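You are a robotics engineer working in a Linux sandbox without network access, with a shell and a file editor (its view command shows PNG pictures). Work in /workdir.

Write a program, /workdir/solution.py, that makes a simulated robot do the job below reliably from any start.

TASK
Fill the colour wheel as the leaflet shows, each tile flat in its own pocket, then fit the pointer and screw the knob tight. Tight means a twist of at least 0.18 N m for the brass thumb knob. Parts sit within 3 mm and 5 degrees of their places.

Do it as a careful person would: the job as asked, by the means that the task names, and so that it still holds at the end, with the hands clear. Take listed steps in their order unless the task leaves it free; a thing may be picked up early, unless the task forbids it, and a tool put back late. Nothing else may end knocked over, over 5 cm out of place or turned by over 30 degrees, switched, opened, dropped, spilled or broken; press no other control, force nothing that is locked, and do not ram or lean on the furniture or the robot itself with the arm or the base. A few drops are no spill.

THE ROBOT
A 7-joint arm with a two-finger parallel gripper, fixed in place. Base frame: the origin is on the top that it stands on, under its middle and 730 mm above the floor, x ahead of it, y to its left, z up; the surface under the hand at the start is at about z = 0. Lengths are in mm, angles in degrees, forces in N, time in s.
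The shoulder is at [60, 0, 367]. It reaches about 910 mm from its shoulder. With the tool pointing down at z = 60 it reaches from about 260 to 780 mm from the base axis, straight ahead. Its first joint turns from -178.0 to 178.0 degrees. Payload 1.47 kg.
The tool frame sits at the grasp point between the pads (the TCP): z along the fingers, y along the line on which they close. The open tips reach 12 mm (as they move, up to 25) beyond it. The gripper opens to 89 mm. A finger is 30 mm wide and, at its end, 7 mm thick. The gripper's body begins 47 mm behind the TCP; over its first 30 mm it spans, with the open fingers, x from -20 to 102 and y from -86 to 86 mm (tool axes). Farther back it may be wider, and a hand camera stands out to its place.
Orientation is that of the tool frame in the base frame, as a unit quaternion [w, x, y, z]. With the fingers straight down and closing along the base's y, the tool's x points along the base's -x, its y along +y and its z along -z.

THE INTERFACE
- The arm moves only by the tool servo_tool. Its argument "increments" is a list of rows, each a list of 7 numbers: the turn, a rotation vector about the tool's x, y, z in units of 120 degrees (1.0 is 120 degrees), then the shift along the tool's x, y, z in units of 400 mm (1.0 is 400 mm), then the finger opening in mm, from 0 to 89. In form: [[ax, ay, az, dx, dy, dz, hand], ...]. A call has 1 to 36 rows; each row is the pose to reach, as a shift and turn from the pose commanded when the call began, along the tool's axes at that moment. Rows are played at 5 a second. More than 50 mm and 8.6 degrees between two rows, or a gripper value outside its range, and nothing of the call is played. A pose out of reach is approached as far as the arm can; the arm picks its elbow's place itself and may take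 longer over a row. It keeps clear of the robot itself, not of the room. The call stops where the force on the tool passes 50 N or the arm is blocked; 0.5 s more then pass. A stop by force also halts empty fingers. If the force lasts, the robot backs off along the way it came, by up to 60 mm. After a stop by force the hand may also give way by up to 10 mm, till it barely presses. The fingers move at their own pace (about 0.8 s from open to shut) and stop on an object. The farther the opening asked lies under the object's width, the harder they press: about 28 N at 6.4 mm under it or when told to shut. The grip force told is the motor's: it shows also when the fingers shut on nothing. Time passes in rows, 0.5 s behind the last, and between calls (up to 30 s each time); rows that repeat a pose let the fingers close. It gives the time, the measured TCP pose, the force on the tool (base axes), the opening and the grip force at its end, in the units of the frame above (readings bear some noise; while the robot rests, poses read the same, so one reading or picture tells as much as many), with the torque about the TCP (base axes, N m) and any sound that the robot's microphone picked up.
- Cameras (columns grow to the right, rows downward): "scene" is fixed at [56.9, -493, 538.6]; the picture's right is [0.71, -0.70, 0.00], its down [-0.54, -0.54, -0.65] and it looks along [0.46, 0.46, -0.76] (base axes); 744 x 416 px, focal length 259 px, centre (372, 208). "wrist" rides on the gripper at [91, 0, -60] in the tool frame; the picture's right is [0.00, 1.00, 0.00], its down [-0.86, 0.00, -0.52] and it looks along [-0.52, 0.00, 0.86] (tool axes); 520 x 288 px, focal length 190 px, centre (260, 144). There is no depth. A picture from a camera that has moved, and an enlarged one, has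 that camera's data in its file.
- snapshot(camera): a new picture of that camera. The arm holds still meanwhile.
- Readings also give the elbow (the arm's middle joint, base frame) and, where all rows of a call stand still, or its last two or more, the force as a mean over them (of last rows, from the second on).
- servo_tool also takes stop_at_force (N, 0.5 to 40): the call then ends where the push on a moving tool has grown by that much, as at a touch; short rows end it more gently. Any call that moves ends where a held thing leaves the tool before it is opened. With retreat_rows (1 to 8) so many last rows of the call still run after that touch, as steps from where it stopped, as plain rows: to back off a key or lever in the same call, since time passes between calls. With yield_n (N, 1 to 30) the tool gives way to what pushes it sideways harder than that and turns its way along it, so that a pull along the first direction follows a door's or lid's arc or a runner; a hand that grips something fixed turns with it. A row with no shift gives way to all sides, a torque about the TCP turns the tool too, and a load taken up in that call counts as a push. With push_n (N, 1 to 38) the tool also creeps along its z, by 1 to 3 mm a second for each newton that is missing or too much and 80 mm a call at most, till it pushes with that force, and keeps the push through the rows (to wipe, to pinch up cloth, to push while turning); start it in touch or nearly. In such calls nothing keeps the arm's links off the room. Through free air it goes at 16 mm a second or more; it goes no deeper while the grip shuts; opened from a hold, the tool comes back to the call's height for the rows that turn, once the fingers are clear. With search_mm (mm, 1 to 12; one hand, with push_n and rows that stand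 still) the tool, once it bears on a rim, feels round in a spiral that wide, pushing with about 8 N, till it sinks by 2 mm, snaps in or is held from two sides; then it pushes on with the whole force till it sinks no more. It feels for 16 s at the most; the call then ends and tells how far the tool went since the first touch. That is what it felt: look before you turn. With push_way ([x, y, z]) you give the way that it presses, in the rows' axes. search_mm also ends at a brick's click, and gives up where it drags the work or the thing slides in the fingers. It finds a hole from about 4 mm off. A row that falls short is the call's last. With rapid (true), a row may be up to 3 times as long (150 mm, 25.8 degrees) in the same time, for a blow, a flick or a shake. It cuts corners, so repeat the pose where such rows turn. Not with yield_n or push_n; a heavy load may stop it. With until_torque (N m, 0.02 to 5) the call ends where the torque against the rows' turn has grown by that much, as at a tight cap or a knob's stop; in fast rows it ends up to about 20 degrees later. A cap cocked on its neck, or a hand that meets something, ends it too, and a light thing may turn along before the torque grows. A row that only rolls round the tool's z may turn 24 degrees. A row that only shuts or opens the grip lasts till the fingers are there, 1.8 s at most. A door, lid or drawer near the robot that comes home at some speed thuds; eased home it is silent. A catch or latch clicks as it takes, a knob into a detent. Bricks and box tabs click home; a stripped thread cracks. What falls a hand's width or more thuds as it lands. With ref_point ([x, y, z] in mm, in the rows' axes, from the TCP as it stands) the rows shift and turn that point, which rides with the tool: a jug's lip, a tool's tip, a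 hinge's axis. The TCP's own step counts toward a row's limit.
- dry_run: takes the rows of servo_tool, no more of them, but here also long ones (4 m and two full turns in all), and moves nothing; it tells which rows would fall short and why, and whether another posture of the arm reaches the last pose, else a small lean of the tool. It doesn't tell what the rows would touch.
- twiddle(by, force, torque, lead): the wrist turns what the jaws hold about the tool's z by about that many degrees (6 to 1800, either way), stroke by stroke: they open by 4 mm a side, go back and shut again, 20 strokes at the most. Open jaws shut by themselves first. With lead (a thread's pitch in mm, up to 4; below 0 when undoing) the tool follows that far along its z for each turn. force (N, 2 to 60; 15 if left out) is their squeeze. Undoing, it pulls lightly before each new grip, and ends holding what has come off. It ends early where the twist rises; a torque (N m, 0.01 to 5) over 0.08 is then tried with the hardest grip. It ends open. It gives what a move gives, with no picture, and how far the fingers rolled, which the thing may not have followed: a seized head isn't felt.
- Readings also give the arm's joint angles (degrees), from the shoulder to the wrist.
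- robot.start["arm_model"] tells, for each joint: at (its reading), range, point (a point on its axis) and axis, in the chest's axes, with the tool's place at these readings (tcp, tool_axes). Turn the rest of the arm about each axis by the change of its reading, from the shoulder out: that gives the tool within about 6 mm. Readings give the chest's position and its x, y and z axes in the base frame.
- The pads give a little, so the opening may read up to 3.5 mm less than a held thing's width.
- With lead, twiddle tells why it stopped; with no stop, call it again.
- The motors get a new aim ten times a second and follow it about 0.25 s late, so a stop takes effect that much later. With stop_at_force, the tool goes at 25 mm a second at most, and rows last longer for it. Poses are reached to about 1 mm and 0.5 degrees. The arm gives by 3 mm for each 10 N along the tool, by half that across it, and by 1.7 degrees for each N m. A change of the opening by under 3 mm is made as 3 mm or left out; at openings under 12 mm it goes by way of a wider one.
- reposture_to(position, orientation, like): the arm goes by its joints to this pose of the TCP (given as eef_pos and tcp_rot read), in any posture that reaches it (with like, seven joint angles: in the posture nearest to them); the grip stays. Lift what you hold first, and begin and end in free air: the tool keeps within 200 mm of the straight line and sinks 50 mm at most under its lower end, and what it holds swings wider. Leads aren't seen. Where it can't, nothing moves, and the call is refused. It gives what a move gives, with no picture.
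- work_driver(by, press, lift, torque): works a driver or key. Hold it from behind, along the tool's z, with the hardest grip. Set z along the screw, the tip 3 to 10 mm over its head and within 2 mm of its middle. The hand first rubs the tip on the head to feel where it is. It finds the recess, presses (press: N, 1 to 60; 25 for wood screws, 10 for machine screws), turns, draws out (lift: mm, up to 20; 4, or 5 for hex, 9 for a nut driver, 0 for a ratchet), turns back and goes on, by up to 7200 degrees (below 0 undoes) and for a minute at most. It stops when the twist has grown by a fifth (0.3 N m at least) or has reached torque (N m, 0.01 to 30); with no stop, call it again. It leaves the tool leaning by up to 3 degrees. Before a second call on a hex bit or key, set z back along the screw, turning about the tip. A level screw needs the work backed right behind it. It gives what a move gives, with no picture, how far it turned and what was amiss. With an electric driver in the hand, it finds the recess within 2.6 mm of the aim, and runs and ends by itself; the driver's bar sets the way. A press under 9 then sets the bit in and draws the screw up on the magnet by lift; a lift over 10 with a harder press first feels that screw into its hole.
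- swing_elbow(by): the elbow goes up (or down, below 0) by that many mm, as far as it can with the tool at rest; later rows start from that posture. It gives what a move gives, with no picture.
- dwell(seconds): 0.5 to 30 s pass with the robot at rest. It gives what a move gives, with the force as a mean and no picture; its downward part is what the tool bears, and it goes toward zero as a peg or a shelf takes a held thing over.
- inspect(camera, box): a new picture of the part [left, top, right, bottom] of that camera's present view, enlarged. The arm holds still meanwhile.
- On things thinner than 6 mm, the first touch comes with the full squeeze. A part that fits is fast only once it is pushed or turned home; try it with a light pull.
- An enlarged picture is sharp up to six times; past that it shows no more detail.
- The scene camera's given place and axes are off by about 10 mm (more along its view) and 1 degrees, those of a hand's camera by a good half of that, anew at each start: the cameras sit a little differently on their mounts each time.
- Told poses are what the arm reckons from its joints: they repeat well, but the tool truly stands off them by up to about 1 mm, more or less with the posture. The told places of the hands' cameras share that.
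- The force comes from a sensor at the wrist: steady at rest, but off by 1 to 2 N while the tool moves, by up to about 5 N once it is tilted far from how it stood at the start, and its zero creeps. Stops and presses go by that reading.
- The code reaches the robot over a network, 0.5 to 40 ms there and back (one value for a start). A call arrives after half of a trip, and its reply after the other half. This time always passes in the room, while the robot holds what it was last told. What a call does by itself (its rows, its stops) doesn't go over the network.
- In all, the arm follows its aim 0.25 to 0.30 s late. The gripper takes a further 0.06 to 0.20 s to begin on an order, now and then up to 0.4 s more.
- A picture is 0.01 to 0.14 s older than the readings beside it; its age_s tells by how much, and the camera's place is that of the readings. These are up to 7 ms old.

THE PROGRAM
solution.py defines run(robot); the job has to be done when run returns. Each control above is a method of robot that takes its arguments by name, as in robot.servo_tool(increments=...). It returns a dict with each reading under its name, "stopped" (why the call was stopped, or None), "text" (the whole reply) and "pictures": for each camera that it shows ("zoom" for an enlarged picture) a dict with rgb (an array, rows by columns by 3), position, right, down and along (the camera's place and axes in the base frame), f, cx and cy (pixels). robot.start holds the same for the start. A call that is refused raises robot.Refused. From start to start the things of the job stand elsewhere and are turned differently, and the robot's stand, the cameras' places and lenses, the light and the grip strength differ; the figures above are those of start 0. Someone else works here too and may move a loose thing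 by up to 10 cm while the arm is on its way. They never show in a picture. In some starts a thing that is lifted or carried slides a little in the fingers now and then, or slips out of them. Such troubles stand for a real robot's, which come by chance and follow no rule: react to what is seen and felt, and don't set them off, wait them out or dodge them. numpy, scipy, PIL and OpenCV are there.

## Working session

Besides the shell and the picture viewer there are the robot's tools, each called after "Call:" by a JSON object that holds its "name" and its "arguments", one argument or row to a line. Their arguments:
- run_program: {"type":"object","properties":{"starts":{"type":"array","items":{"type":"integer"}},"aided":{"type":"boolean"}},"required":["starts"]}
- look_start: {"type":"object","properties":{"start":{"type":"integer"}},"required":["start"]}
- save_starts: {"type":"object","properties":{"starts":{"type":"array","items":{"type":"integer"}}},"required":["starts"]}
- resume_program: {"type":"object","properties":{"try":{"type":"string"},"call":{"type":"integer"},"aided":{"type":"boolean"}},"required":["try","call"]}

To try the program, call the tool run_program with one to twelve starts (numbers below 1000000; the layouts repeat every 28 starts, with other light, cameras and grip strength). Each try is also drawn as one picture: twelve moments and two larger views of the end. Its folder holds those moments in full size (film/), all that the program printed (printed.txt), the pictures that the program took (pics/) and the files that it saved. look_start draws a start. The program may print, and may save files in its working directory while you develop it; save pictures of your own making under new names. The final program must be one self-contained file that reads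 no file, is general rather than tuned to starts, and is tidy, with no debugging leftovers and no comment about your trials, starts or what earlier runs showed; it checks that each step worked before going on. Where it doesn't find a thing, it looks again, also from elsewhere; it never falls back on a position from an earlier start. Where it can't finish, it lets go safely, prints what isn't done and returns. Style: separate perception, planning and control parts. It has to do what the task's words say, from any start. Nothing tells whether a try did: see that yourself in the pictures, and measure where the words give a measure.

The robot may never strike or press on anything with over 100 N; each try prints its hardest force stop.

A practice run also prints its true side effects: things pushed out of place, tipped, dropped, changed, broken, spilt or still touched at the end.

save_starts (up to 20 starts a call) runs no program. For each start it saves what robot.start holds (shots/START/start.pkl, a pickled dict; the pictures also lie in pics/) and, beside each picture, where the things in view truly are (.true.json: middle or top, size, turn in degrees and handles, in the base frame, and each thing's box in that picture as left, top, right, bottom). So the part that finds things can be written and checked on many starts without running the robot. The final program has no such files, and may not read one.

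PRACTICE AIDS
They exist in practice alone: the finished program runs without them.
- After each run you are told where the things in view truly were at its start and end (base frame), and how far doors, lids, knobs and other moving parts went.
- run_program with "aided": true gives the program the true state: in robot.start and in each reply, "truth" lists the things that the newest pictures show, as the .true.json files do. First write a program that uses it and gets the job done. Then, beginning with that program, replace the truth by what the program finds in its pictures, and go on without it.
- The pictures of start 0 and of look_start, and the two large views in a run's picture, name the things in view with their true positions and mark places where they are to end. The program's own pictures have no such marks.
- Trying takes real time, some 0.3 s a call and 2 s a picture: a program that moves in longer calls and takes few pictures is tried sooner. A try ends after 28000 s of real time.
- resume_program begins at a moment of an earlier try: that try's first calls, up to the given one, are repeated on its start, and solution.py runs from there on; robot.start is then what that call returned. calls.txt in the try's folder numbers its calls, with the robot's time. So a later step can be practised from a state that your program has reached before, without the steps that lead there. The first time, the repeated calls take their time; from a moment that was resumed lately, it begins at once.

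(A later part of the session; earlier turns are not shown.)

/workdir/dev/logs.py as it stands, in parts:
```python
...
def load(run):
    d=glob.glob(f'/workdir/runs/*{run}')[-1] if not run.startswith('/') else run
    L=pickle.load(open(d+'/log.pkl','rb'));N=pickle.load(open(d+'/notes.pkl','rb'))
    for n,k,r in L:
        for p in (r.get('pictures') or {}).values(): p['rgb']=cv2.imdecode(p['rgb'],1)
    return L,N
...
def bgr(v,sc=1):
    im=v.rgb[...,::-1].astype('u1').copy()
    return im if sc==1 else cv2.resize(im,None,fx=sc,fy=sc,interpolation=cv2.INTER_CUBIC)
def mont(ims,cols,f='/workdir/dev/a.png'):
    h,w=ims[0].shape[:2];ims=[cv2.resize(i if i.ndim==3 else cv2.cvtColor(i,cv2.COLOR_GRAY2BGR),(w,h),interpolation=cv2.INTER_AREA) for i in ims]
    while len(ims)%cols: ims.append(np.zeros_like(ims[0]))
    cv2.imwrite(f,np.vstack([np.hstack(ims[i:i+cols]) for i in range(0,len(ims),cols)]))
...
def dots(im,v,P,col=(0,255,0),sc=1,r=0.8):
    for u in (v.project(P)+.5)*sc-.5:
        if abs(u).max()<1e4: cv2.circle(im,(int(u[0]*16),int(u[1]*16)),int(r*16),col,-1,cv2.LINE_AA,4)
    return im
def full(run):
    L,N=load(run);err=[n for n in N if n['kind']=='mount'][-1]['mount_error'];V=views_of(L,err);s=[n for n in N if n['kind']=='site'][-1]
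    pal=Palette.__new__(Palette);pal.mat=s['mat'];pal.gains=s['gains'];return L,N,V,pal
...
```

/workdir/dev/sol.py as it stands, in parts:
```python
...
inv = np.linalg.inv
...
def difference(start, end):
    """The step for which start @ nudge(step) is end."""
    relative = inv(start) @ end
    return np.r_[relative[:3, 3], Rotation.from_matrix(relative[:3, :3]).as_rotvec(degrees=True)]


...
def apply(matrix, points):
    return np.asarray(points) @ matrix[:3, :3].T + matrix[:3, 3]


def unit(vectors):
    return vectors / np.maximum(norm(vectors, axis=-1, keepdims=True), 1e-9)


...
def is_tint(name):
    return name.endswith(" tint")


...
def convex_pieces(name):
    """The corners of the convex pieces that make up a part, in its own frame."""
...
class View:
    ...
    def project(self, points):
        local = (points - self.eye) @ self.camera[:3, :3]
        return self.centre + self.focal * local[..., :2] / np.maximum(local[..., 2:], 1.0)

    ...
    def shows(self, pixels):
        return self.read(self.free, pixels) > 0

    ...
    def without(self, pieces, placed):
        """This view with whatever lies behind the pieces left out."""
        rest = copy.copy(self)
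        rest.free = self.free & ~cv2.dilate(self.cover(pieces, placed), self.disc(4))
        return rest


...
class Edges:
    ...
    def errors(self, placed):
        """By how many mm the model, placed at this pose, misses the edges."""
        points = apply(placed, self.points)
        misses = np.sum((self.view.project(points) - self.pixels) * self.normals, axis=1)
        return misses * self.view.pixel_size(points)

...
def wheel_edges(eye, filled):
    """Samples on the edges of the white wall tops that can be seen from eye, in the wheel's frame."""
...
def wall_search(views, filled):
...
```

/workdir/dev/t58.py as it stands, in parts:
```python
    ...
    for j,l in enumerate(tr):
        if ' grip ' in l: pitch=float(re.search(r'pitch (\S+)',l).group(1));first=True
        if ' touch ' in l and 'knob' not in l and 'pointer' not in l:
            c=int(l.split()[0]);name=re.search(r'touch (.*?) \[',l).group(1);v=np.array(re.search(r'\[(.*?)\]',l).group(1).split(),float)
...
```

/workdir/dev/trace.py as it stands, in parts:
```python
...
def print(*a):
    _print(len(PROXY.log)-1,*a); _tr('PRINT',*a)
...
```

```bash
cd /workdir/dev; sed -i "s/if ' grip ' in l:/if '  grip ' in l:/; s/if ' touch ' in l and/if '  touch ' in l and/" t58.py; python t58.py
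```

```text
361
0 228 77 in-pocket h [-1.26 -0.53 -0.01  1.53  2.38]
15 117 53 in-pocket h [-0.44 -0.11  0.88  1.41  2.33]
30 0 0 in-pocket h [0. 0. 0. 0. 0.]
58 60 red p0  h3.2 [-0.1 -0.5  0.2] cp [ 49. 108.] tx [0.4 0.9] [3.4] [ 0.2 -0.1]
58 119 green p0  h1.3 [ 0.3  1.  -0.6] cp [-2. 71.] tx [ 0. -1.] [] [-0.4 -0.1]
58 162 orange p0  h1.9 [ 0.2 -0.7  1.2] cp [26. -4.] tx [0.2 1. ] [] [-0.7 -0.3]
58 183 red violet p15  h3.5 [-0.2  0.5  0.2] cp [-12.  -3.] tx [ 0.2 -0.9] [3.4] [-0.2  0.3]
58 271 blue green p0  h2.9 [-0.   0.1  0. ] cp [ 14. -24.] tx [-0. -1.] [1.2, 2.6] [ 0.3 -0.5]
58 295 blue violet p0  h3.8 [-0.1  0.   0.3] cp [32. 12.] tx [-1.   0.2] [4.0] [-0.3 -0.3]
58 317 blue tint p15  h1.4 [0.  0.3 0.5] cp [-14. -48.] tx [0.9 0.3] [] [0.9 0.2]
58 443 orange tint p0  h6.2 [ 0.4  0.4 -0. ] cp [  6. -83.] tx [0.8 0.6] [2.8, 1.7, 0.0, 0.1] [-0.6 -0.4]
58 455 orange tint p0 again h1.5 [-0.1  0.1  0.2] cp [ 14. -24.] tx [0.8 0.6] [] [-0.6 -0.4]
60 40 blue p0  h3.6 [ 0.1 -0.3  0. ] cp [ -8. -25.] tx [0.5 0.9] [0.4, 1.4, 3.8] [0.3 0.2]
60 66 red p0  h3.1 [-1.3 -0.2 -0. ] cp [16. 62.] tx [0.8 0.6] [0.9, 1.8, 1.5, 0.4] [-0.6  0.1]
60 78 red p0 again h1.8 [-0.3 -0.2  0.6] cp [-7. 16.] tx [0.8 0.6] [] [-0.6  0.1]
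60 100 yellow p15  h4.5 [ 0.2 -0.1  0.6] cp [19. 22.] tx [-0.3 -0.9] [1.5, 0.9, 0.2, 3.9] [0.3 1. ]
60 133 green p15  h3.4 [0.6 2.  0.4] cp [ -53. -138.] tx [ 0.2 -0.9] [3.2] [-0.2  0.8]
60 157 violet p15  h4.5 [-0.2  0.5 -0.5] cp [  17. -157.] tx [ 0.6 -0.7] [4.2] [-0.7  0.5]
60 291 blue green p0  h2.9 [-0.7 -0.1 -0. ] cp [152. -50.] tx [0.4 0.9] [3.2] [0.2 0.5]
60 334 blue violet p0  h3.6 [-0.8  0.1  0.7] cp [ 15. -20.] tx [ 1.  -0.2] [1.9] [0.1 0.5]
60 356 blue tint p15  h1.4 [-0.  -0.4  1.1] cp [20. 48.] tx [1.  0.2] [] [0.5 0.3]
60 428 green tint p0  h1.4 [ 0.2 -0.1  0.1] cp [-71.  67.] tx [-0.8 -0.6] [] [-0.4 -0.5]
60 468 orange tint p0  h1.5 [ 0.  -0.1  0.3] cp [ 93. -65.] tx [ 0.8 -0.6] [] [0.3 0.2]
61 40 blue p0  h2.8 [-0.4  0.3  0.2] cp [ 97. -64.] tx [ 0.6 -0.8] [0.2, 4.0] [-0.2  0.1]
61 64 red p0  h4.1 [ 0.6 -0.5  0.4] cp [-151.   18.] tx [0. 1.] [2.9] [-0.2 -0.1]
61 106 green p15  h4.1 [-0.1 -0.4  0.3] cp [-13. 110.] tx [ 0.9 -0.5] [1.6, 2.4] [-0.7  0.5]
61 130 violet p0  h3.0 [0.4 0.7 0.4] cp [ -48. -130.] tx [-0.8 -0.7] [1.0, 3.0] [-0.  -0.3]
61 177 red violet p15  h2.3 [-0.5  0.2 -0.5] cp [ 33. 107.] tx [ 0.4 -0.9] [] [-0.2  0.7]
61 301 blue tint p15  h1.6 [-0.1 -0.2  0.2] cp [100.  54.] tx [0.9 0.3] [] [0.6 0.4]
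61 341 red tint p0  h1.4 [-0.3  0.2  0.4] cp [ 183. -126.] tx [-0.8 -0.6] [] [-0.4 -0.2]
63 61 red p0  h2.8 [-0.2  0.1  0.2] cp [ 112. -100.] tx [-0.9  0.5] [3.5] [0.2 0.1]
63 84 yellow p0  h3.8 [-0.4  0.3  0.2] cp [  62. -135.] tx [0.9 0.5] [3.0] [-0.7  0. ]
63 108 green p15  h3.3 [-0.2  0.1 -0.3] cp [-16. -37.] tx [ 0.7 -0.6] [1.9] [-0.9  0.9]
63 167 orange p0  h4.0 [ 0.7 -0.6  0.1] cp [-140.   -5.] tx [-0.8  0.6] [3.2] [-0.3  0.1]
63 233 yellow orange p0  h2.4 [0.1 0.7 1.1] cp [11. 59.] tx [1.  0.2] [] [-0.4 -0.3]
63 276 blue green p0  h2.8 [-0.2  0.5 -0.4] cp [  85. -108.] tx [-0.2 -1. ] [3.6] [ 0.3 -0.3]
63 365 red tint p0  h6.4 [-1.  -0.3  0.3] cp [ -65. -104.] tx [-0.9 -0.5] [1.8, 1.0, 1.9, 0.1] [-0.6 -0.1]
63 377 red tint p0 again h3.6 [-0.7 -0.6 -0.2] cp [-43.  91.] tx [-0.9 -0.5] [1.9] [-0.6 -0.1]
63 460 violet tint p0  h4.6 [ 0.3 -1.  -0.2] cp [-161.  103.] tx [-0.8 -0.7] [3.1] [-0.1 -0.4]
63 482 orange tint p0  h1.9 [ 0.4 -0.2  0.6] cp [-98. 164.] tx [0.8 0.6] [] [ 0.2 -0.1]
65 39 blue p0  h3.2 [-0.6  0.2  0.6] cp [ 69. -16.] tx [ 0.6 -0.8] [0.2, 1.2, 3.1] [-0.3  0.5]
65 65 red p0  h4.1 [-0.  -0.4  0.2] cp [ 68. -28.] tx [0.3 0.9] [3.2] [-0.3 -0.1]
65 130 green p0  h4.0 [-0.2 -0.1  0.2] cp [ 8. 54.] tx [ 0.9 -0.5] [2.7] [-0.  -0.2]
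65 152 violet p0  h3.0 [0.1 0.7 0.5] cp [  18. -107.] tx [-0. -1.] [3.8] [-0.1  0. ]
66 44 blue p0  h3.5 [ 0.2 -0.5 -0.1] cp [-76.  47.] tx [0.8 0.6] [4.3] [-0.3 -0.1]
66 66 red p0  h3.6 [ 0.7  0.  -0. ] cp [-55. -30.] tx [-0.9  0.3] [4.2] [-0.2 -0.2]
66 110 green p15  h4.6 [-0.6  0.1  0.4] cp [151. -22.] tx [ 0.7 -0.6] [3.3] [-0.9  0.8]
66 142 violet p0  h3.4 [ 0.4 -0.1  0.6] cp [27. 39.] tx [-1.   0.2] [3.6] [-0.5  0.2]
66 285 yellow green p0  h3.8 [-0.  -0.4  0.1] cp [98. -1.] tx [-0.  1.] [4.4] [0.2 0.4]
66 310 blue green p15  h4.9 [-0.2  0.4  0.5] cp [ 38. -91.] tx [ 0.9 -0.3] [0.5, 0.3, 4.5] [-0.8 -0. ]
66 399 red tint p0  h6.1 [ 0.2 -0.2 -0.1] cp [-134.   18.] tx [-0.8 -0.6] [3.5, 1.1, 0.0, 0.1] [-0.3 -0.4]
66 411 red tint p0 again h1.5 [-0.   0.1  1. ] cp [-11.   1.] tx [-0.8 -0.6] [] [-0.3 -0.4]
66 497 orange tint p0  h3.7 [ 0.3  1.  -0.4] cp [142.  42.] tx [0.8 0.6] [2.0] [ 0.2 -0.1]
67 48 blue p0  h3.2 [-0.4  0.8 -0.1] cp [  21. -146.] tx [ 0.2 -1. ] [3.4] [ 0.3 -0.2]
67 97 red p15  h3.5 [-0.1  0.3  0. ] cp [96. 74.] tx [-0.9 -0.3] [3.8] [0.3 0.2]
67 123 yellow p0  h3.0 [-0.4 -0.1  0.5] cp [170.  25.] tx [ 0.6 -0.8] [0.6, 0.1, 5.4] [ 0.  -0.2]
67 152 green p15  h3.3 [ 0.   0.4 -0.2] cp [-30. -20.] tx [ 0.6 -0.7] [2.5] [-0.4  0.4]
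67 174 violet p15  h4.4 [ 0.   0.6 -0. ] cp [  80. -168.] tx [-0.6 -0.7] [4.2] [-0.   0.3]
67 386 red tint p15  h3.8 [ 0.  -0.1  0.2] cp [-62. -51.] tx [0.9 0.3] [2.0] [0.8 0.1]
67 475 orange tint p0  h1.5 [-0.4  0.1  0.7] cp [133. -38.] tx [0.8 0.6] [] [ 0.1 -0.1]
69 40 blue p0  h3.4 [-0.1  0.2 -0.1] cp [-65.   9.] tx [ 0.6 -0.8] [0.1, 0.5, 3.8] [-0.1  1. ]
69 66 red p0  h3.4 [ 0.  -0.2  0.2] cp [60. 20.] tx [0.4 0.9] [1.9] [-0.6 -0.5]
69 88 yellow p0  h3.9 [0.2 0.5 0. ] cp [-142.  -23.] tx [ 0.8 -0.6] [3.8] [-0.4 -0.1]
69 129 green p0  h3.9 [-0.1 -0.2  0.1] cp [25. 70.] tx [ 0.9 -0.5] [3.0] [ 0.  -0.1]
69 151 violet p0  h3.1 [ 0.1  0.6 -0.1] cp [ -32. -160.] tx [-0.5 -0.9] [3.7] [-0.1 -0. ]
69 253 yellow orange p0  h3.7 [-0.4 -0.4 -0. ] cp [ 31. 112.] tx [ 1.  -0.2] [4.4] [0.1 0.1]
69 356 blue tint p15  h1.4 [0.2 0.1 0.4] cp [-96.  -6.] tx [0.8 0.5] [] [0.7 0.3]
69 377 red tint p15  h1.4 [-0.1  0.2  0.7] cp [ 71. -58.] tx [0.6 0.7] [] [0. 0.]
69 420 green tint p15  h4.6 [0.4 0.1 0.2] cp [146. -33.] tx [ 1.  -0.2] [4.3] [ 1.  -0.1]
70 60 red p0  h4.0 [-0.   0.3 -0.2] cp [ -43. -114.] tx [0.3 0.9] [2.2] [-0.3 -0.6]
70 98 yellow p0  h3.9 [-0.2 -0.1  0. ] cp [-55. -38.] tx [0.6 0.8] [2.8] [-0.3 -0.5]
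70 123 green p15  h3.7 [-0.4  0.3  0.5] cp [  97. -104.] tx [ 0.7 -0.6] [2.7] [-0.6 -0.1]
70 193 red violet p15  h4.5 [-0.1  0.7 -0.1] cp [-23. -21.] tx [ 0.3 -0.9] [3.1] [-0.5  0.4]
70 300 blue violet p15  h4.0 [-0.1  0.2  0.4] cp [41. 13.] tx [ 0.5 -0.8] [0.5, 4.8] [-0.   0.2]
70 324 blue tint p15  h1.3 [-0.   0.4  0.2] cp [ -15. -119.] tx [1.  0.2] [] [0.8 0.2]
70 367 red tint p0  h1.5 [ 0.1 -0.4  0.7] cp [-28. 102.] tx [-0.9 -0.5] [] [-0.4 -0. ]
70 451 orange tint p0  h1.3 [ 0.1 -0.2  0.8] cp [30. 30.] tx [0.8 0.6] [] [-0.4 -0.1]
71 38 blue p0  h3.9 [-0.2 -0.1  0.1] cp [-158.   27.] tx [ 1.  -0.2] [4.0] [-0.1  0.1]
71 80 yellow p0  h3.6 [ 0.  -0.3 -0.2] cp [-85.  77.] tx [1.  0.2] [2.0] [-0.5  0.2]
71 103 green p15  h3.3 [-0.1  0.  -0.3] cp [-131.   13.] tx [ 0.9 -0.5] [1.1, 1.6, 1.1, 0.2] [ 1.3 -0.7]
71 115 green p15 again h3.1 [-0.7  0.3  1. ] cp [ 78. -45.] tx [ 0.9 -0.5] [1.5, 0.5, 0.1, -0.2] [ 1.3 -0.7]
71 127 green p15 again h1.1 [-0.1 -0.2  0.2] cp [  2. 161.] tx [ 0.9 -0.5] [] [ 1.3 -0.7]
71 193 red violet p0  h2.8 [ 0.5 -0.3  0.2] cp [-28. -82.] tx [-0.1  1. ] [3.3] [0.1 0.3]
71 257 yellow green p0  h4.1 [0.  0.6 0.3] cp [ -15. -234.] tx [ 0. -1.] [3.9] [ 0.3 -0. ]
71 302 blue violet p0  h3.6 [-0.8 -0.3  0.3] cp [79. 99.] tx [ 1.  -0.2] [3.1] [-0.5  0.1]
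71 325 blue tint p15  h1.6 [ 0.2 -0.3  0.7] cp [-83. 128.] tx [1.  0.2] [] [0.9 0.1]
71 345 red tint p15  h4.8 [-0.5  1.  -0.4] cp [   4. -128.] tx [-0.9  0.3] [3.5] [2.1 1.2]
71 373 yellow tint p15  h1.3 [ 0.  -0.1  0.4] cp [-5.  9.] tx [0.9 0.2] [] [0.7 0.3]
71 454 orange tint p0  h1.6 [0.1 0.9 0.6] cp [67. 65.] tx [0.8 0.6] [] [0.2 0. ]
72 43 blue p0  h2.8 [-0.9 -0.2 -0.4] cp [139.  17.] tx [ 0.6 -0.8] [3.6] [0.1 0.1]
72 85 yellow p0  h3.8 [-0.1 -0.3  0.3] cp [-73.  41.] tx [0.9 0.5] [4.3] [-0.3  0.1]
72 118 green p15  h5.3 [-0.2  0.2  0.4] cp [-14. -36.] tx [0.9 0.3] [1.8, 2.3, 0.2, 1.8] [-0.5  0. ]
72 130 green p15 again h5.1 [0.1 0.2 0.1] cp [-33. -52.] tx [0.9 0.3] [1.3, 0.2, -0.1, 3.8] [-0.5  0. ]
72 159 violet p15  h3.7 [ 1.4 -0.6  0.2] cp [-91. 126.] tx [-0.9  0.3] [3.0] [ 0.6 -0.4]
72 205 red violet p15  h3.4 [-0.3  0.6  0. ] cp [ 43. -61.] tx [ 0.3 -0.9] [1.7, 2.7] [-0.2  0.4]
72 289 yellow green p0  h2.9 [ 0.2 -0.6  0.3] cp [-26.  72.] tx [0. 1.] [3.5] [-0.5  0. ]
72 313 blue green p15  h5.4 [-0.1  0.3 -0.3] cp [-33. -44.] tx [ 0.9 -0.3] [0.4, 0.4, 0.3, 3.9] [-0.6 -0. ]
72 341 blue violet p0  h3.3 [ 0.2 -0.1 -0.1] cp [-61.  51.] tx [ 1.  -0.2] [4.2] [-0.   0.1]
72 412 red tint p0  h6.0 [-0.2 -0.5 -0. ] cp [-75.  27.] tx [-0.6 -0.8] [2.3, 1.0, 1.1, 0.2] [ 0.  -0.5]
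72 424 red tint p0 again h1.5 [-0.8 -0.   0.6] cp [-67. -66.] tx [-0.6 -0.8] [] [ 0.  -0.5]
73 108 green p15  h3.5 [-0.3  0.3  0.4] cp [ 50. -92.] tx [ 0.7 -0.6] [2.4] [-0.7  0.1]
73 131 violet p15  h1.3 [ 1.1 -0.1 -0.3] cp [-66.  77.] tx [-0.8 -0.5] [] [0.4 0.3]
73 173 red violet p15  h4.3 [0.  0.3 0.3] cp [-47.  66.] tx [-0.2 -1. ] [2.9] [-0.4  0.5]
73 216 yellow orange p0  h3.3 [0.1 0.3 0.2] cp [-147.  -87.] tx [1.  0.2] [3.8] [ 0.3 -0.2]
73 366 green tint p0  h1.5 [-0.1 -0.1  0.2] cp [43. 58.] tx [0.8 0.6] [] [0.4 0.2]
73 386 violet tint p15  h1.3 [-0.3 -0.1  0.1] cp [93. 25.] tx [-0.8 -0.5] [] [0.1 0. ]
73 406 orange tint p0  h1.4 [0.1 0.4 0.3] cp [ 76. -31.] tx [0.8 0.6] [] [-0.1 -0.1]
74 38 blue p0  h3.7 [-0.1  0.5  0.6] cp [34. 65.] tx [ 0.7 -0.7] [0.3, 0.4, 0.4, 3.7] [-0.1  0.1]
74 67 red p0  h2.6 [-0.1 -0.5  0.2] cp [ 27. -53.] tx [0.3 0.9] [3.4] [ 0.1 -0.3]
74 92 yellow p0  h2.0 [-0.6  0.5  0.1] cp [102. 134.] tx [ 0.5 -0.9] [] [-0.2  0.8]
74 131 green p0  h3.7 [0.  0.4 0.5] cp [-55. -77.] tx [ 0.9 -0.5] [3.8] [-0.2 -0.4]
74 175 orange p0  h3.9 [-0.7  0.   0.5] cp [126. -43.] tx [ 1. -0.] [3.8] [-0.4 -0.1]
74 299 blue green p0  h3.3 [-0.3 -0.1  0.2] cp [  7. -60.] tx [0.3 0.9] [3.9] [0.2 0.3]
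74 321 blue violet p15  h3.6 [-0.2  0.1  0.2] cp [12. 59.] tx [ 0.6 -0.7] [0.4, 3.7] [-0.2  0. ]
75 41 blue p0  h1.6 [-0.3 -0.5 -0.1] cp [-19. -32.] tx [0.8 0.6] [] [-0.3  0.1]
75 61 red p0  h4.3 [ 0.7 -0.   0.1] cp [-110.   62.] tx [-0.9  0.4] [4.3] [-0.2 -0.3]
75 84 yellow p0  h4.4 [-0.3 -0.1  0.2] cp [ 23. -33.] tx [1. 0.] [2.8] [-0.1  0.3]
75 107 green p15  h4.7 [-0.  -0.1 -0.2] cp [-11.  74.] tx [ 0.8 -0.5] [2.8] [ 1.3 -0.1]
75 129 violet p15  h4.9 [-0.1  0.1  0.6] cp [ 4. -5.] tx [-0.5 -0.8] [2.9] [0.2 0.3]
75 173 red violet p15  h4.1 [-0.1  0.   0.6] cp [ 47. 104.] tx [ 0.3 -0.9] [3.4] [-0.   0.5]
75 277 blue green p15  h5.6 [-0.2 -0.1  0.3] cp [-63. -34.] tx [ 0.9 -0.3] [3.8] [-0.3 -0.3]
75 339 blue tint p15  h1.6 [-0.1  0.4  0.5] cp [ 53. -79.] tx [1.  0.2] [] [0.5 0.1]
75 423 green tint p15  h1.2 [-0.1  0.2  0.5] cp [-49. -72.] tx [ 1. -0.] [] [ 0.6 -0.2]
77 41 blue p0  h3.1 [-0.5 -0.1  0.5] cp [21. 59.] tx [ 1.  -0.2] [1.8, 0.3, 0.8, 2.7] [-0.4  0. ]
77 90 yellow p0  h3.6 [-0.3 -0.3  0.1] cp [ 2. 22.] tx [ 0.9 -0.3] [3.1] [-0.8  0.4]
77 113 green p15  h4.7 [-0.2  0.3  0.5] cp [ 14. -22.] tx [ 0.8 -0.5] [1.2, 1.6, -0.3, 0.1] [-1.1  0.2]
77 125 green p15 again h4.9 [-0.2  0.1  1. ] cp [75. 19.] tx [ 0.8 -0.5] [0.3, 0.0, 4.9] [-1.1  0.2]
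77 152 violet p15  h5.2 [0.2 0.5 0.5] cp [-36. -62.] tx [-0.2 -1. ] [2.6, 1.9] [-0.2  0.6]
77 286 blue green p0  h4.0 [-0.3 -0.   0.6] cp [35. 33.] tx [-0.1 -1. ] [1.6, 0.1, 0.4, 0.0] [-0.3 -3.5]
77 298 blue green p0 again h1.8 [0.1 0.1 0.1] cp [-7. -7.] tx [-0.1 -1. ] [] [-0.3 -3.5]
77 325 blue green p0  h4.0 [-0.5 -0.2  0.2] cp [178.  54.] tx [ 0. -1.] [2.5] [-0.4 -3.6]
77 353 blue green p15  h4.3 [-0.   0.1  0.3] cp [-103.   12.] tx [ 0.9 -0.4] [0.4, 0.4, 4.0] [ 0.  -0.2]
77 399 blue violet p0  h3.3 [0.3 0.3 0.2] cp [ 78. -33.] tx [-1.   0.2] [2.9] [-0.3  0.1]
77 461 red tint p0  h5.0 [-0.6 -0.5  0. ] cp [   1. -129.] tx [-0.8 -0.6] [1.9, 0.1, 2.0] [-0.5 -0.3]
77 531 violet tint p0  h5.1 [-0.7  0.3  0.6] cp [ 25. -35.] tx [-0.8  0.6] [2.7] [-0.2  0.5]
78 104 green p15  h3.5 [-0.3 -0.  -0.1] cp [-9. 31.] tx [ 0.7 -0.6] [3.7] [-0.4  0.5]
78 175 red violet p15  h3.7 [-0.2  0.3 -0.1] cp [66. 14.] tx [ 0.3 -0.9] [3.2] [-0.1  0.2]
78 280 blue green p15  h4.3 [0.1 0.3 0.4] cp [-67. -23.] tx [ 0.8 -0.5] [0.3, 0.6, 4.1] [-0.6  0.4]
78 306 blue violet p0  h1.7 [0.  0.1 0.8] cp [-26.   3.] tx [ 1.  -0.2] [] [0.2 0.2]
78 372 red tint p0  h1.5 [-0.1  0.1  0.7] cp [-23.   2.] tx [-0.9 -0.5] [] [-0.6 -0.4]
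78 435 violet tint p0  h1.4 [-0.1  0.1  0.3] cp [ 20. -47.] tx [-0.8  0.6] [] [-0.2  0.6]
79 38 blue p0  h4.1 [-1.1 -0.7  0.9] cp [56. 96.] tx [ 0.9 -0.5] [4.0] [-0.1 -0.2]
79 63 red p0  h3.1 [ 0.4 -0.  -0.1] cp [ 9. 22.] tx [-0.9  0.4] [3.7] [-0.3  0.2]
79 86 yellow p0  h3.0 [ 0.   0.8 -0.5] cp [100. 143.] tx [ 0.3 -0.9] [3.6] [ 0.1 -0. ]
79 109 green p15  h4.2 [-0.3 -0.1  0.4] cp [40. 58.] tx [ 0.7 -0.6] [2.9] [-0.4 -0. ]
79 131 violet p15  h3.9 [-0.6  0.3  0.8] cp [ 80. -41.] tx [ 0.7 -0.6] [1.8, 2.9] [-0.1  0.5]
79 156 orange p0  h3.8 [ 0.2  0.1 -0.2] cp [-51. -33.] tx [-0.  1.] [4.3] [0.  0.2]
79 181 red violet p15  h3.7 [0.1 0.4 0.9] cp [-34.  -3.] tx [ 0.3 -0.9] [1.5, 2.5] [-0.4  0.6]
79 225 red orange p0  h2.6 [-0.4  0.1 -0. ] cp [-71. -48.] tx [0.5 0.9] [2.3] [-0.   0.1]
79 289 blue green p15  h5.8 [-0.1 -0.   0.2] cp [-91.  40.] tx [ 0.9 -0.3] [3.1, 0.3, -0.1, 0.1] [-0.3 -0.1]
79 301 blue green p15 again h5.7 [-0.2  0.3  0.4] cp [ 99. -63.] tx [ 0.9 -0.3] [1.8, 0.2, 0.0, 1.0] [-0.3 -0.1]
79 313 blue green p15 again h6.1 [ 0.6  1.  -0. ] cp [ -83. -136.] tx [ 0.9 -0.3] [0.9, 0.0, 0.2, 3.8] [-0.3 -0.1]
79 341 blue violet p15  h3.8 [0.2 0.4 0.1] cp [-27. -57.] tx [ 0.3 -0.9] [3.5] [-0.1  0.3]
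79 364 blue tint p15  h1.4 [ 0.2 -0.2  0.5] cp [-98. 114.] tx [1.  0.2] [] [0.9 0.4]
79 407 red tint p0  h1.8 [ 0.2 -0.2  0.8] cp [-46.  47.] tx [-0.6 -0.8] [] [-0.2 -0.3]
79 491 orange tint p0  h1.6 [ 0.6  1.  -0.4] cp [-105.   99.] tx [0.8 0.6] [] [ 0.2 -0.7]
81 43 blue p0  h3.7 [-0.7  0.8  0. ] cp [ 144. -176.] tx [ 0.8 -0.6] [0.5, 3.1] [-0.3 -0. ]
81 68 red p0  h3.7 [-0.   0.2 -0.1] cp [-23. -53.] tx [-1.   0.2] [0.0, 0.0, 0.5, 4.6] [-0.2 -0.5]
81 118 green p15  h3.8 [-0.3  0.2  0.3] cp [88. -2.] tx [ 0.7 -0.6] [0.4, 0.3, 4.5] [-0.9  0.1]
81 145 violet p0  h2.2 [ 0.4 -0.5 -0.2] cp [ 31. 176.] tx [-0.9  0.3] [] [-0.2 -0.3]
81 189 red violet p15  h2.6 [-0.6 -0.   0.5] cp [149. 103.] tx [ 0.4 -0.9] [3.0] [-0.3  0.5]
81 254 yellow green p15  h3.2 [0.2 0.2 0. ] cp [-88.  22.] tx [1.  0.2] [2.3] [-0.5 -0. ]
81 276 blue green p15  h4.8 [-0.5 -0.   1. ] cp [61. 30.] tx [ 0.9 -0.3] [0.3, 0.4, 4.9] [-0.4 -0.2]
81 359 blue tint p15  h1.5 [-0.  -0.4  1.1] cp [14. 72.] tx [1.  0.2] [] [0.7 0.1]
81 402 red tint p0  h5.6 [ 0.3 -0.4 -0.2] cp [-35.  21.] tx [-0.6 -0.8] [3.9] [-0.1 -0.3]
81 483 violet tint p0  h1.6 [-0.4 -0.1  0.7] cp [21. 34.] tx [-0.8  0.6] [] [-0.2  0.5]
81 503 orange tint p0  h5.7 [ 0.6  0.9 -0.6] cp [30. 30.] tx [0.8 0.6] [4.0] [ 0.5 -0.4]
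83 40 blue p0  h2.0 [-0.8  0.1 -0.4] cp [ 57. -92.] tx [ 0.9 -0.5] [] [-0.7  0.1]
83 60 red p0  h2.5 [ 0.6 -0.5  0.5] cp [-132.  100.] tx [-0.8  0.6] [3.4] [-0.3  0.1]
83 83 yellow p0  h4.8 [-0.4 -0.2  0.2] cp [15. 60.] tx [0.9 0.3] [3.5] [-0.8  0.3]
83 122 green p0  h3.1 [ 0.2 -0.1  0.2] cp [-54.  85.] tx [ 1.  -0.2] [4.3] [-0.3  0.3]
83 144 violet p0  h3.6 [0.  0.1 0.5] cp [28. 75.] tx [ 0.2 -1. ] [3.3] [ 0. -0.]
83 169 orange p15  h3.0 [ 1.1 -1.4  0.7] cp [-5. 25.] tx [-0.5  0.8] [3.9] [ 0.1 -0.7]
83 253 yellow orange p0  h3.2 [ 0.2  0.  -0. ] cp [-84. -26.] tx [-0.  1.] [3.2] [0.1 0.3]
83 275 yellow green p0  h2.2 [0.2 1.  0.3] cp [128. -61.] tx [ 0. -1.] [] [-0.4 -0. ]
83 295 blue green p15  h2.8 [0.  0.1 0. ] cp [ 14. -54.] tx [-0.2 -1. ] [0.6, -0.1, 0.3, 0.3] [-0.5 -2.8]
83 307 blue green p15 again h2.2 [-0.1  0.3  0.8] cp [ -2. -26.] tx [-0.2 -1. ] [] [-0.5 -2.8]
83 333 blue green p0  h1.4 [0.  0.  1.1] cp [ -7. -11.] tx [-0. -1.] [] [-0.1 -2.8]
83 374 blue green p15  h5.2 [-0.2  0.1  0.5] cp [75. 24.] tx [ 0.9 -0.3] [0.2, 0.2, 2.3, 0.1] [-1.7  0.5]
83 386 blue green p15 again h6.9 [-0.2  0.2  0.5] cp [ 17. -43.] tx [ 0.9 -0.3] [0.1, 2.5, 2.5] [-1.7  0.5]
83 417 blue violet p15  h3.7 [-0.3 -0.   0.1] cp [ 97. -38.] tx [ 0.8 -0.5] [0.4, 0.1, 0.1, 4.2] [0.  0.1]
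83 447 blue tint p15  h6.4 [ 0.9 -0.1  0.1] cp [-111.   15.] tx [0.9 0.3] [0.1, 2.1, 2.6] [0.4 0.7]
83 473 red tint p15  h5.8 [-0.1  0.3  0.4] cp [ 97. -89.] tx [0.6 0.7] [1.9, 1.8, 0.5, 0.3] [ 0.  -0.1]
83 485 red tint p15 again h6.0 [0.6 1.7 0.5] cp [ 50. -72.] tx [0.6 0.7] [0.6, 3.1, 0.0, 1.3] [ 0.  -0.1]
83 497 red tint p15 again h0.8 [0.  0.5 0.3] cp [-11. -78.] tx [0.6 0.7] [] [ 0.  -0.1]
83 517 yellow tint p15  h5.0 [ 0.9 -0.3 -0.3] cp [-31.  40.] tx [0.9 0.3] [3.8] [-1.   0.1]
93 38 blue p0  h4.3 [-0.9  0.4  0. ] cp [126. -94.] tx [0.8 0.6] [4.5] [-0.1 -0.3]
93 110 green p15  h4.8 [-0.4  0.  -0.1] cp [50. -5.] tx [1.  0.2] [2.2, 2.8] [ 0.3 -0.6]
93 243 yellow orange p0  h1.2 [-0.2  0.3  1. ] cp [ 37. -59.] tx [-0.3  0.9] [] [-0.5 -0. ]
93 305 blue violet p15  h4.4 [-0.3  0.2  0.3] cp [18. 48.] tx [ 0.6 -0.7] [0.5, 4.2] [-0.2  0.1]
93 412 violet tint p0  h1.4 [-0.1  0.   0.9] cp [30. 23.] tx [-0.8  0.6] [] [-0.5  0.3]
93 432 orange tint p0  h1.4 [ 0.  -0.1  0.5] cp [47. 60.] tx [0.7 0.7] [] [ 0.2 -0.4]
```

```bash
cd /workdir/dev; cat > t59.py <<'E'
from logs import *
rows=pickle.load(open('touch.pkl','rb'));out=[]
for d in sorted(glob.glob('/workdir/runs/027_start*')+glob.glob('/workdir/runs/030_start*')):
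    N=pickle.load(open(d+'/notes.pkl','rb'));R=[r for r in rows if r['run']==d[-11:]]
    last=max(r['c'] for r in R)+8
    for r in R:
        if not r['first'] or sum(x['name']==r['name'] for x in R)>1: continue
        S=[n for n in N if n['kind']=='seated' and n['name']==r['name'] and n['call']>last]
        if not S: continue
        o=difference(S[0]['guess'],S[0]['pose']);tx=unit(r['toolx']);ty=np.array([-tx[1],tx[0]])
        out.append((r['pitch'],is_tint(r['name']),r['h'],o[:2]@tx,o[:2]@ty,o[0],o[1],o[5],tx[0],tx[1],len(r['pr']),o[2]))
A=np.array(out,float);print(len(A))
for p in (0,15):
  for t in (0,1):
    for lab,m in (('free',A[:,2]<2.5),('rub',A[:,2]>=2.5)):
        B=A[(abs(A[:,0]-p)<1)&(A[:,1]==t)&m]
        if len(B): print(p,'tint' if t else 'hue',lab,len(B),'h,toolx,tooly,rad,tan,yaw',B[:,2:8].mean(0),B[:,2:8].std(0))
for t in (0,1):
  for lab,m in (('cam out',A[:,8]>.7),('cam in',A[:,8]<-.7),('side',abs(A[:,8])<=.7)):
    B=A[(A[:,1]==t)&m];print('tint' if t else 'hue',lab,len(B),'rub %.2f'%(B[:,2]>=2.5).mean(),'multi %.2f'%(B[:,10]>1).mean(),'toolx,tooly',B[:,3:5].mean(0),'h free',B[B[:,2]<2.5,2].mean().round(2))
E
python t59.py; cat src/32_wheel.py | sed -n 1,200p | grep -n -A42 "^def wheel_edges\|^def refine_wheel" | head -120
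```

```text
279
0 hue free 94 h,toolx,tooly,rad,tan,yaw [-0.04  0.28  0.04 -0.    0.02 -0.07] [0.66 0.21 0.25 0.27 0.33 0.24]
0 hue rub 46 h,toolx,tooly,rad,tan,yaw [ 3.51  0.21  0.03 -0.09 -0.02 -0.03] [0.46 0.33 0.23 0.28 0.35 0.17]
0 tint free 36 h,toolx,tooly,rad,tan,yaw [ 1.09 -0.24 -0.03  0.03 -0.02 -0.08] [0.59 0.17 0.24 0.19 0.33 0.27]
0 tint rub 6 h,toolx,tooly,rad,tan,yaw [ 4.94 -0.3  -0.22  0.15  0.13 -0.01] [0.66 0.24 0.25 0.1  0.46 0.22]
15 hue free 12 h,toolx,tooly,rad,tan,yaw [ 0.41  0.27  0.04 -0.21 -0.02 -0.16] [0.75 0.18 0.2  0.22 0.22 0.34]
15 hue rub 34 h,toolx,tooly,rad,tan,yaw [ 4.1   0.17 -0.13  0.02 -0.19 -0.03] [0.63 0.58 0.27 0.59 0.26 0.3 ]
15 tint free 48 h,toolx,tooly,rad,tan,yaw [ 0.9  -0.11 -0.03 -0.08 -0.04  0.04] [0.47 0.24 0.19 0.24 0.2  0.22]
15 tint rub 3 h,toolx,tooly,rad,tan,yaw [ 4.4  -0.28  0.09 -0.17 -0.13 -0.33] [0.43 0.07 0.15 0.23 0.13 0.21]
hue cam out 50 rub 0.64 multi 0.18 toolx,tooly [ 0.08 -0.05] h free 0.28
hue cam in 30 rub 0.37 multi 0.07 toolx,tooly [0.32 0.11] h free 0.29
hue side 106 rub 0.35 multi 0.09 toolx,tooly [0.3  0.01] h free -0.14
tint cam out 64 rub 0.06 multi 0.00 toolx,tooly [-0.12 -0.03] h free 1.0
tint cam in 23 rub 0.17 multi 0.04 toolx,tooly [-0.31 -0.04] h free 1.08
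tint side 6 rub 0.17 multi 0.00 toolx,tooly [-0.25 -0.11] h free 0.45
5:def wheel_edges(eye, filled):
6-    """Samples on the edges of the white wall tops that can be seen from eye, in the wheel's frame."""
7-    samples = [sample_outline(ring(WHEEL_RADIUS, WALL_TOP, 120), 4.0)]
8-    for name in TILE_COLOURS:
9-        corners = apply(pocket_turn(name), pocket_outline(name)[::-1] + (0, 0, WALL_TOP))
10-        points, directions = sample_outline(corners, 4.0)
11-        clear = norm(points[:, None] - corners, axis=2).min(axis=1) > 1.5
12-        if name in filled:
13-            clear &= np.sum(np.cross(UP, directions) * unit(eye - points), axis=1) > -0.1
14-        samples.append((points[clear], directions[clear]))
15-    return tuple(np.vstack(part) for part in zip(*samples))
16-
17-
18-def wall_search(views, filled):
19-    images = [brightness(view) for view in views]
20-
21-    def search(poses, reach):
22-        return [find_edges(view, image, wheel_edges(apply(inv(at), view.eye), filled), at, reach, 0.04)
23-                for view, image, at in zip(views, images, poses)]
24-
25-    return search
26-
27-
28:def refine_wheel(view, guess, filled, reaches, spread=(20, 20, 0.01, 0.01, 0.01, 10)):
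29-    """The pose of the wheel near a guess, and the share of its edges that agree."""
30-    values, (share,) = fit_edges(wall_search([view], filled), lambda step: [guess @ nudge(step)],
31-                                 spread, reaches)
32-    return guess @ nudge(values), share
33-
34-
35-def find_wheel(view, filled=()):
36-    """Seeks the wheel anywhere in a view by its white rim and its yellow, red and blue pockets."""
37-    step = 3.0
38-    grid = level_grid(view.back_project(view.centre, MAT_TOP), 750, step, MAT_TOP + WALL_TOP)
39-    pixels = view.project(grid)
40-    shown = cv2.erode(view.shows(pixels).astype(np.uint8), np.ones((5, 5)))
41-    level = cv2.GaussianBlur(view.read(brightness(view), pixels), (0, 0), 1.0)
42-    offsets = level_grid((0, 0), 150, step, 0)[..., :2]
43-    rim = np.exp(-((norm(offsets, axis=2) - WHEEL_RADIUS) / 6) ** 2)[..., None] * -unit(offsets)
44-    votes = sum(cv2.filter2D(np.tanh(slope / 0.03) * shown, -1, rim[..., axis])
45-                for axis, slope in enumerate(np.gradient(level)))
46-    peaks = np.flatnonzero(votes == cv2.dilate(votes, np.ones((15, 15))))
47-    spins = np.arange(0, 360, 2)
48-    wanted = unit(chroma(np.array([[230, 200, 40], [200, 45, 45], [40, 100, 210]], np.float32)))
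49-    best, best_merit = None, 1.0
50-    for peak in peaks[np.argsort(-votes.flat[peaks])[:4]]:
51-        x, y, _ = grid.reshape(-1, 3)[peak]
52-        circles = [ring(DOT_CIRCLE + offset, MAT_TOP + WALL_TOP - 3, len(spins)) + (x, y, 0)
53-                   for offset in (-8, 0, 8)]
54-        colours = chroma(view.read(view.rgb, view.project(np.array(circles)))).mean(axis=0)
55-        likeness = np.clip(3 * colours @ wanted.T - 2 * norm(colours, axis=1)[:, None], 0, 0.4)
56-        score = sum(np.roll(likeness[:, dot], dot * len(spins) // 3) for dot in range(3))
57-        score = sum(np.roll(score, offset) * (5 - abs(offset)) for offset in range(-4, 5)) / 25
58-        if score.max() > 0.4:
59-            guess = shift(x, y, MAT_TOP) @ turn(z=spins[score.argmax()])
60-            wheel, share = refine_wheel(view, guess, filled, (14, 10, 7, 5, 3), (20, 20, 8, 1, 1, 10))
61-            if share + score.max() > best_merit:
62-                best, best_merit = wheel, share + score.max()
63-    return best
64-
65-
66-def calibrate_mount(views, guesses):
67-    """Finds how the hand camera truly sits, from views of the wheel taken in different poses.
68-
69-    Returns the correction to the camera's pose, the wheel's pose and the views' agreement.
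70-    """
```

```bash
cd /workdir/dev; sed -n '/^487 /,/^500 /p' ../runs/030_start72/trace.txt | cut -c1-130 | head -12; grep -A9 "grip red tint" ../runs/030_start74/trace.txt | cut -c1-130 | head -12; cat > t60.py <<'E'
from logs import *
ims=[]
for a in sys.argv[2:]:
    run,calls=a.split(':');L,N,V,pal=full(run)
    for c in map(int,calls.split(',')):
        v=V[c];sc=1.5;im=(255*(bgr(v,sc)/255.)**0.75).astype('u1')
        n=[n for n in N if n['call']==c and n['kind']=='wheel'][-1]
        for h in N:
            if h['call']==c and h['kind']=='held': v=v.without(convex_pieces(h['name']),h['pose'])
        e=wall_search([v],n['fitted'])([n['pose']],1.2)[0]
        P=apply(n['pose'],wheel_edges(apply(inv(n['pose']),v.eye),n['fitted'])[0]);P=P[v.shows(v.project(P)[None])[0]]
        dots(im,v,P,(0,0,255),sc,2);ok=np.abs(e.errors(n['pose']))<0.6
        dots(im,v,apply(n['pose'],e.points[ok]),(0,255,0),sc,2)
        cv2.putText(im,f'{run[-2:]}:{c} {n["share"]:.2f}',(5,20),0,0.7,(0,255,0),2);ims.append(im)
mont(ims,int(sys.argv[1]))
E
python t60.py 2 030_start72:490,493 030_start74:375,378
```

```text
487 t870  picked 13.60 [-0.3  1.2 -0.2]
490 t879  held 1 [ 0.12 -0.3  -0.26  0.42  0.36 -0.29] 0.94
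490 t879  wheel [ 0.01  0.21  0.25 -0.02 -0.12 -0.17] 0.73
493 t883  held 1 [ 0.04 -0.18 -0.01  0.2   0.17 -0.13] 0.93
493 t883  wheel [ 0.05  0.6   1.17 -0.02 -0.53  0.34] 0.42
493 t883 PRINT setback: the wheel has moved
497 t887  held 1 [-0.07  0.2   0.13  0.01  0.01  0.24] 0.97
497 t887  wheel [ 0.13 -0.02  0.25 -0.04 -0.12 -0.07] 0.74
500 t891  held 1 [ 0.06 -0.21 -0.06  0.23  0.19 -0.03] 0.94
369 t660  grip red tint w 14.00 swing 0 pitch 15.00 [-35. 142.  53.  41. -10.  11.] [   3.  367.   73. -118.   13.   -7.]
371 t665  pre [ 0.41  0.78 -0.25 -0.1  -0.02  0.14] 0.99
373 t669  picked 13.60 [-0.2  0.1  0.4]
375 t675  held 1 [-0.19 -0.41  0.01 -0.07  0.06 -0.12] 0.84
375 t675  wheel [-0.03  0.13  0.34  0.14 -0.11  0.1 ] 0.73
378 t679  held 1 [ 0.21  0.55 -0.19 -0.19  0.16 -0.1 ] 0.81
378 t679  wheel [ 0.07 -0.23 -0.16  0.13 -0.02 -0.56] 0.48
378 t679 PRINT setback: the wheel has moved
382 t683  held 1 [-0.37 -0.62  0.09 -0.01  0.01 -0.01] 0.87
382 t683  wheel [-0.19 -0.34  0.21  0.14 -0.1   0.12] 0.73
```

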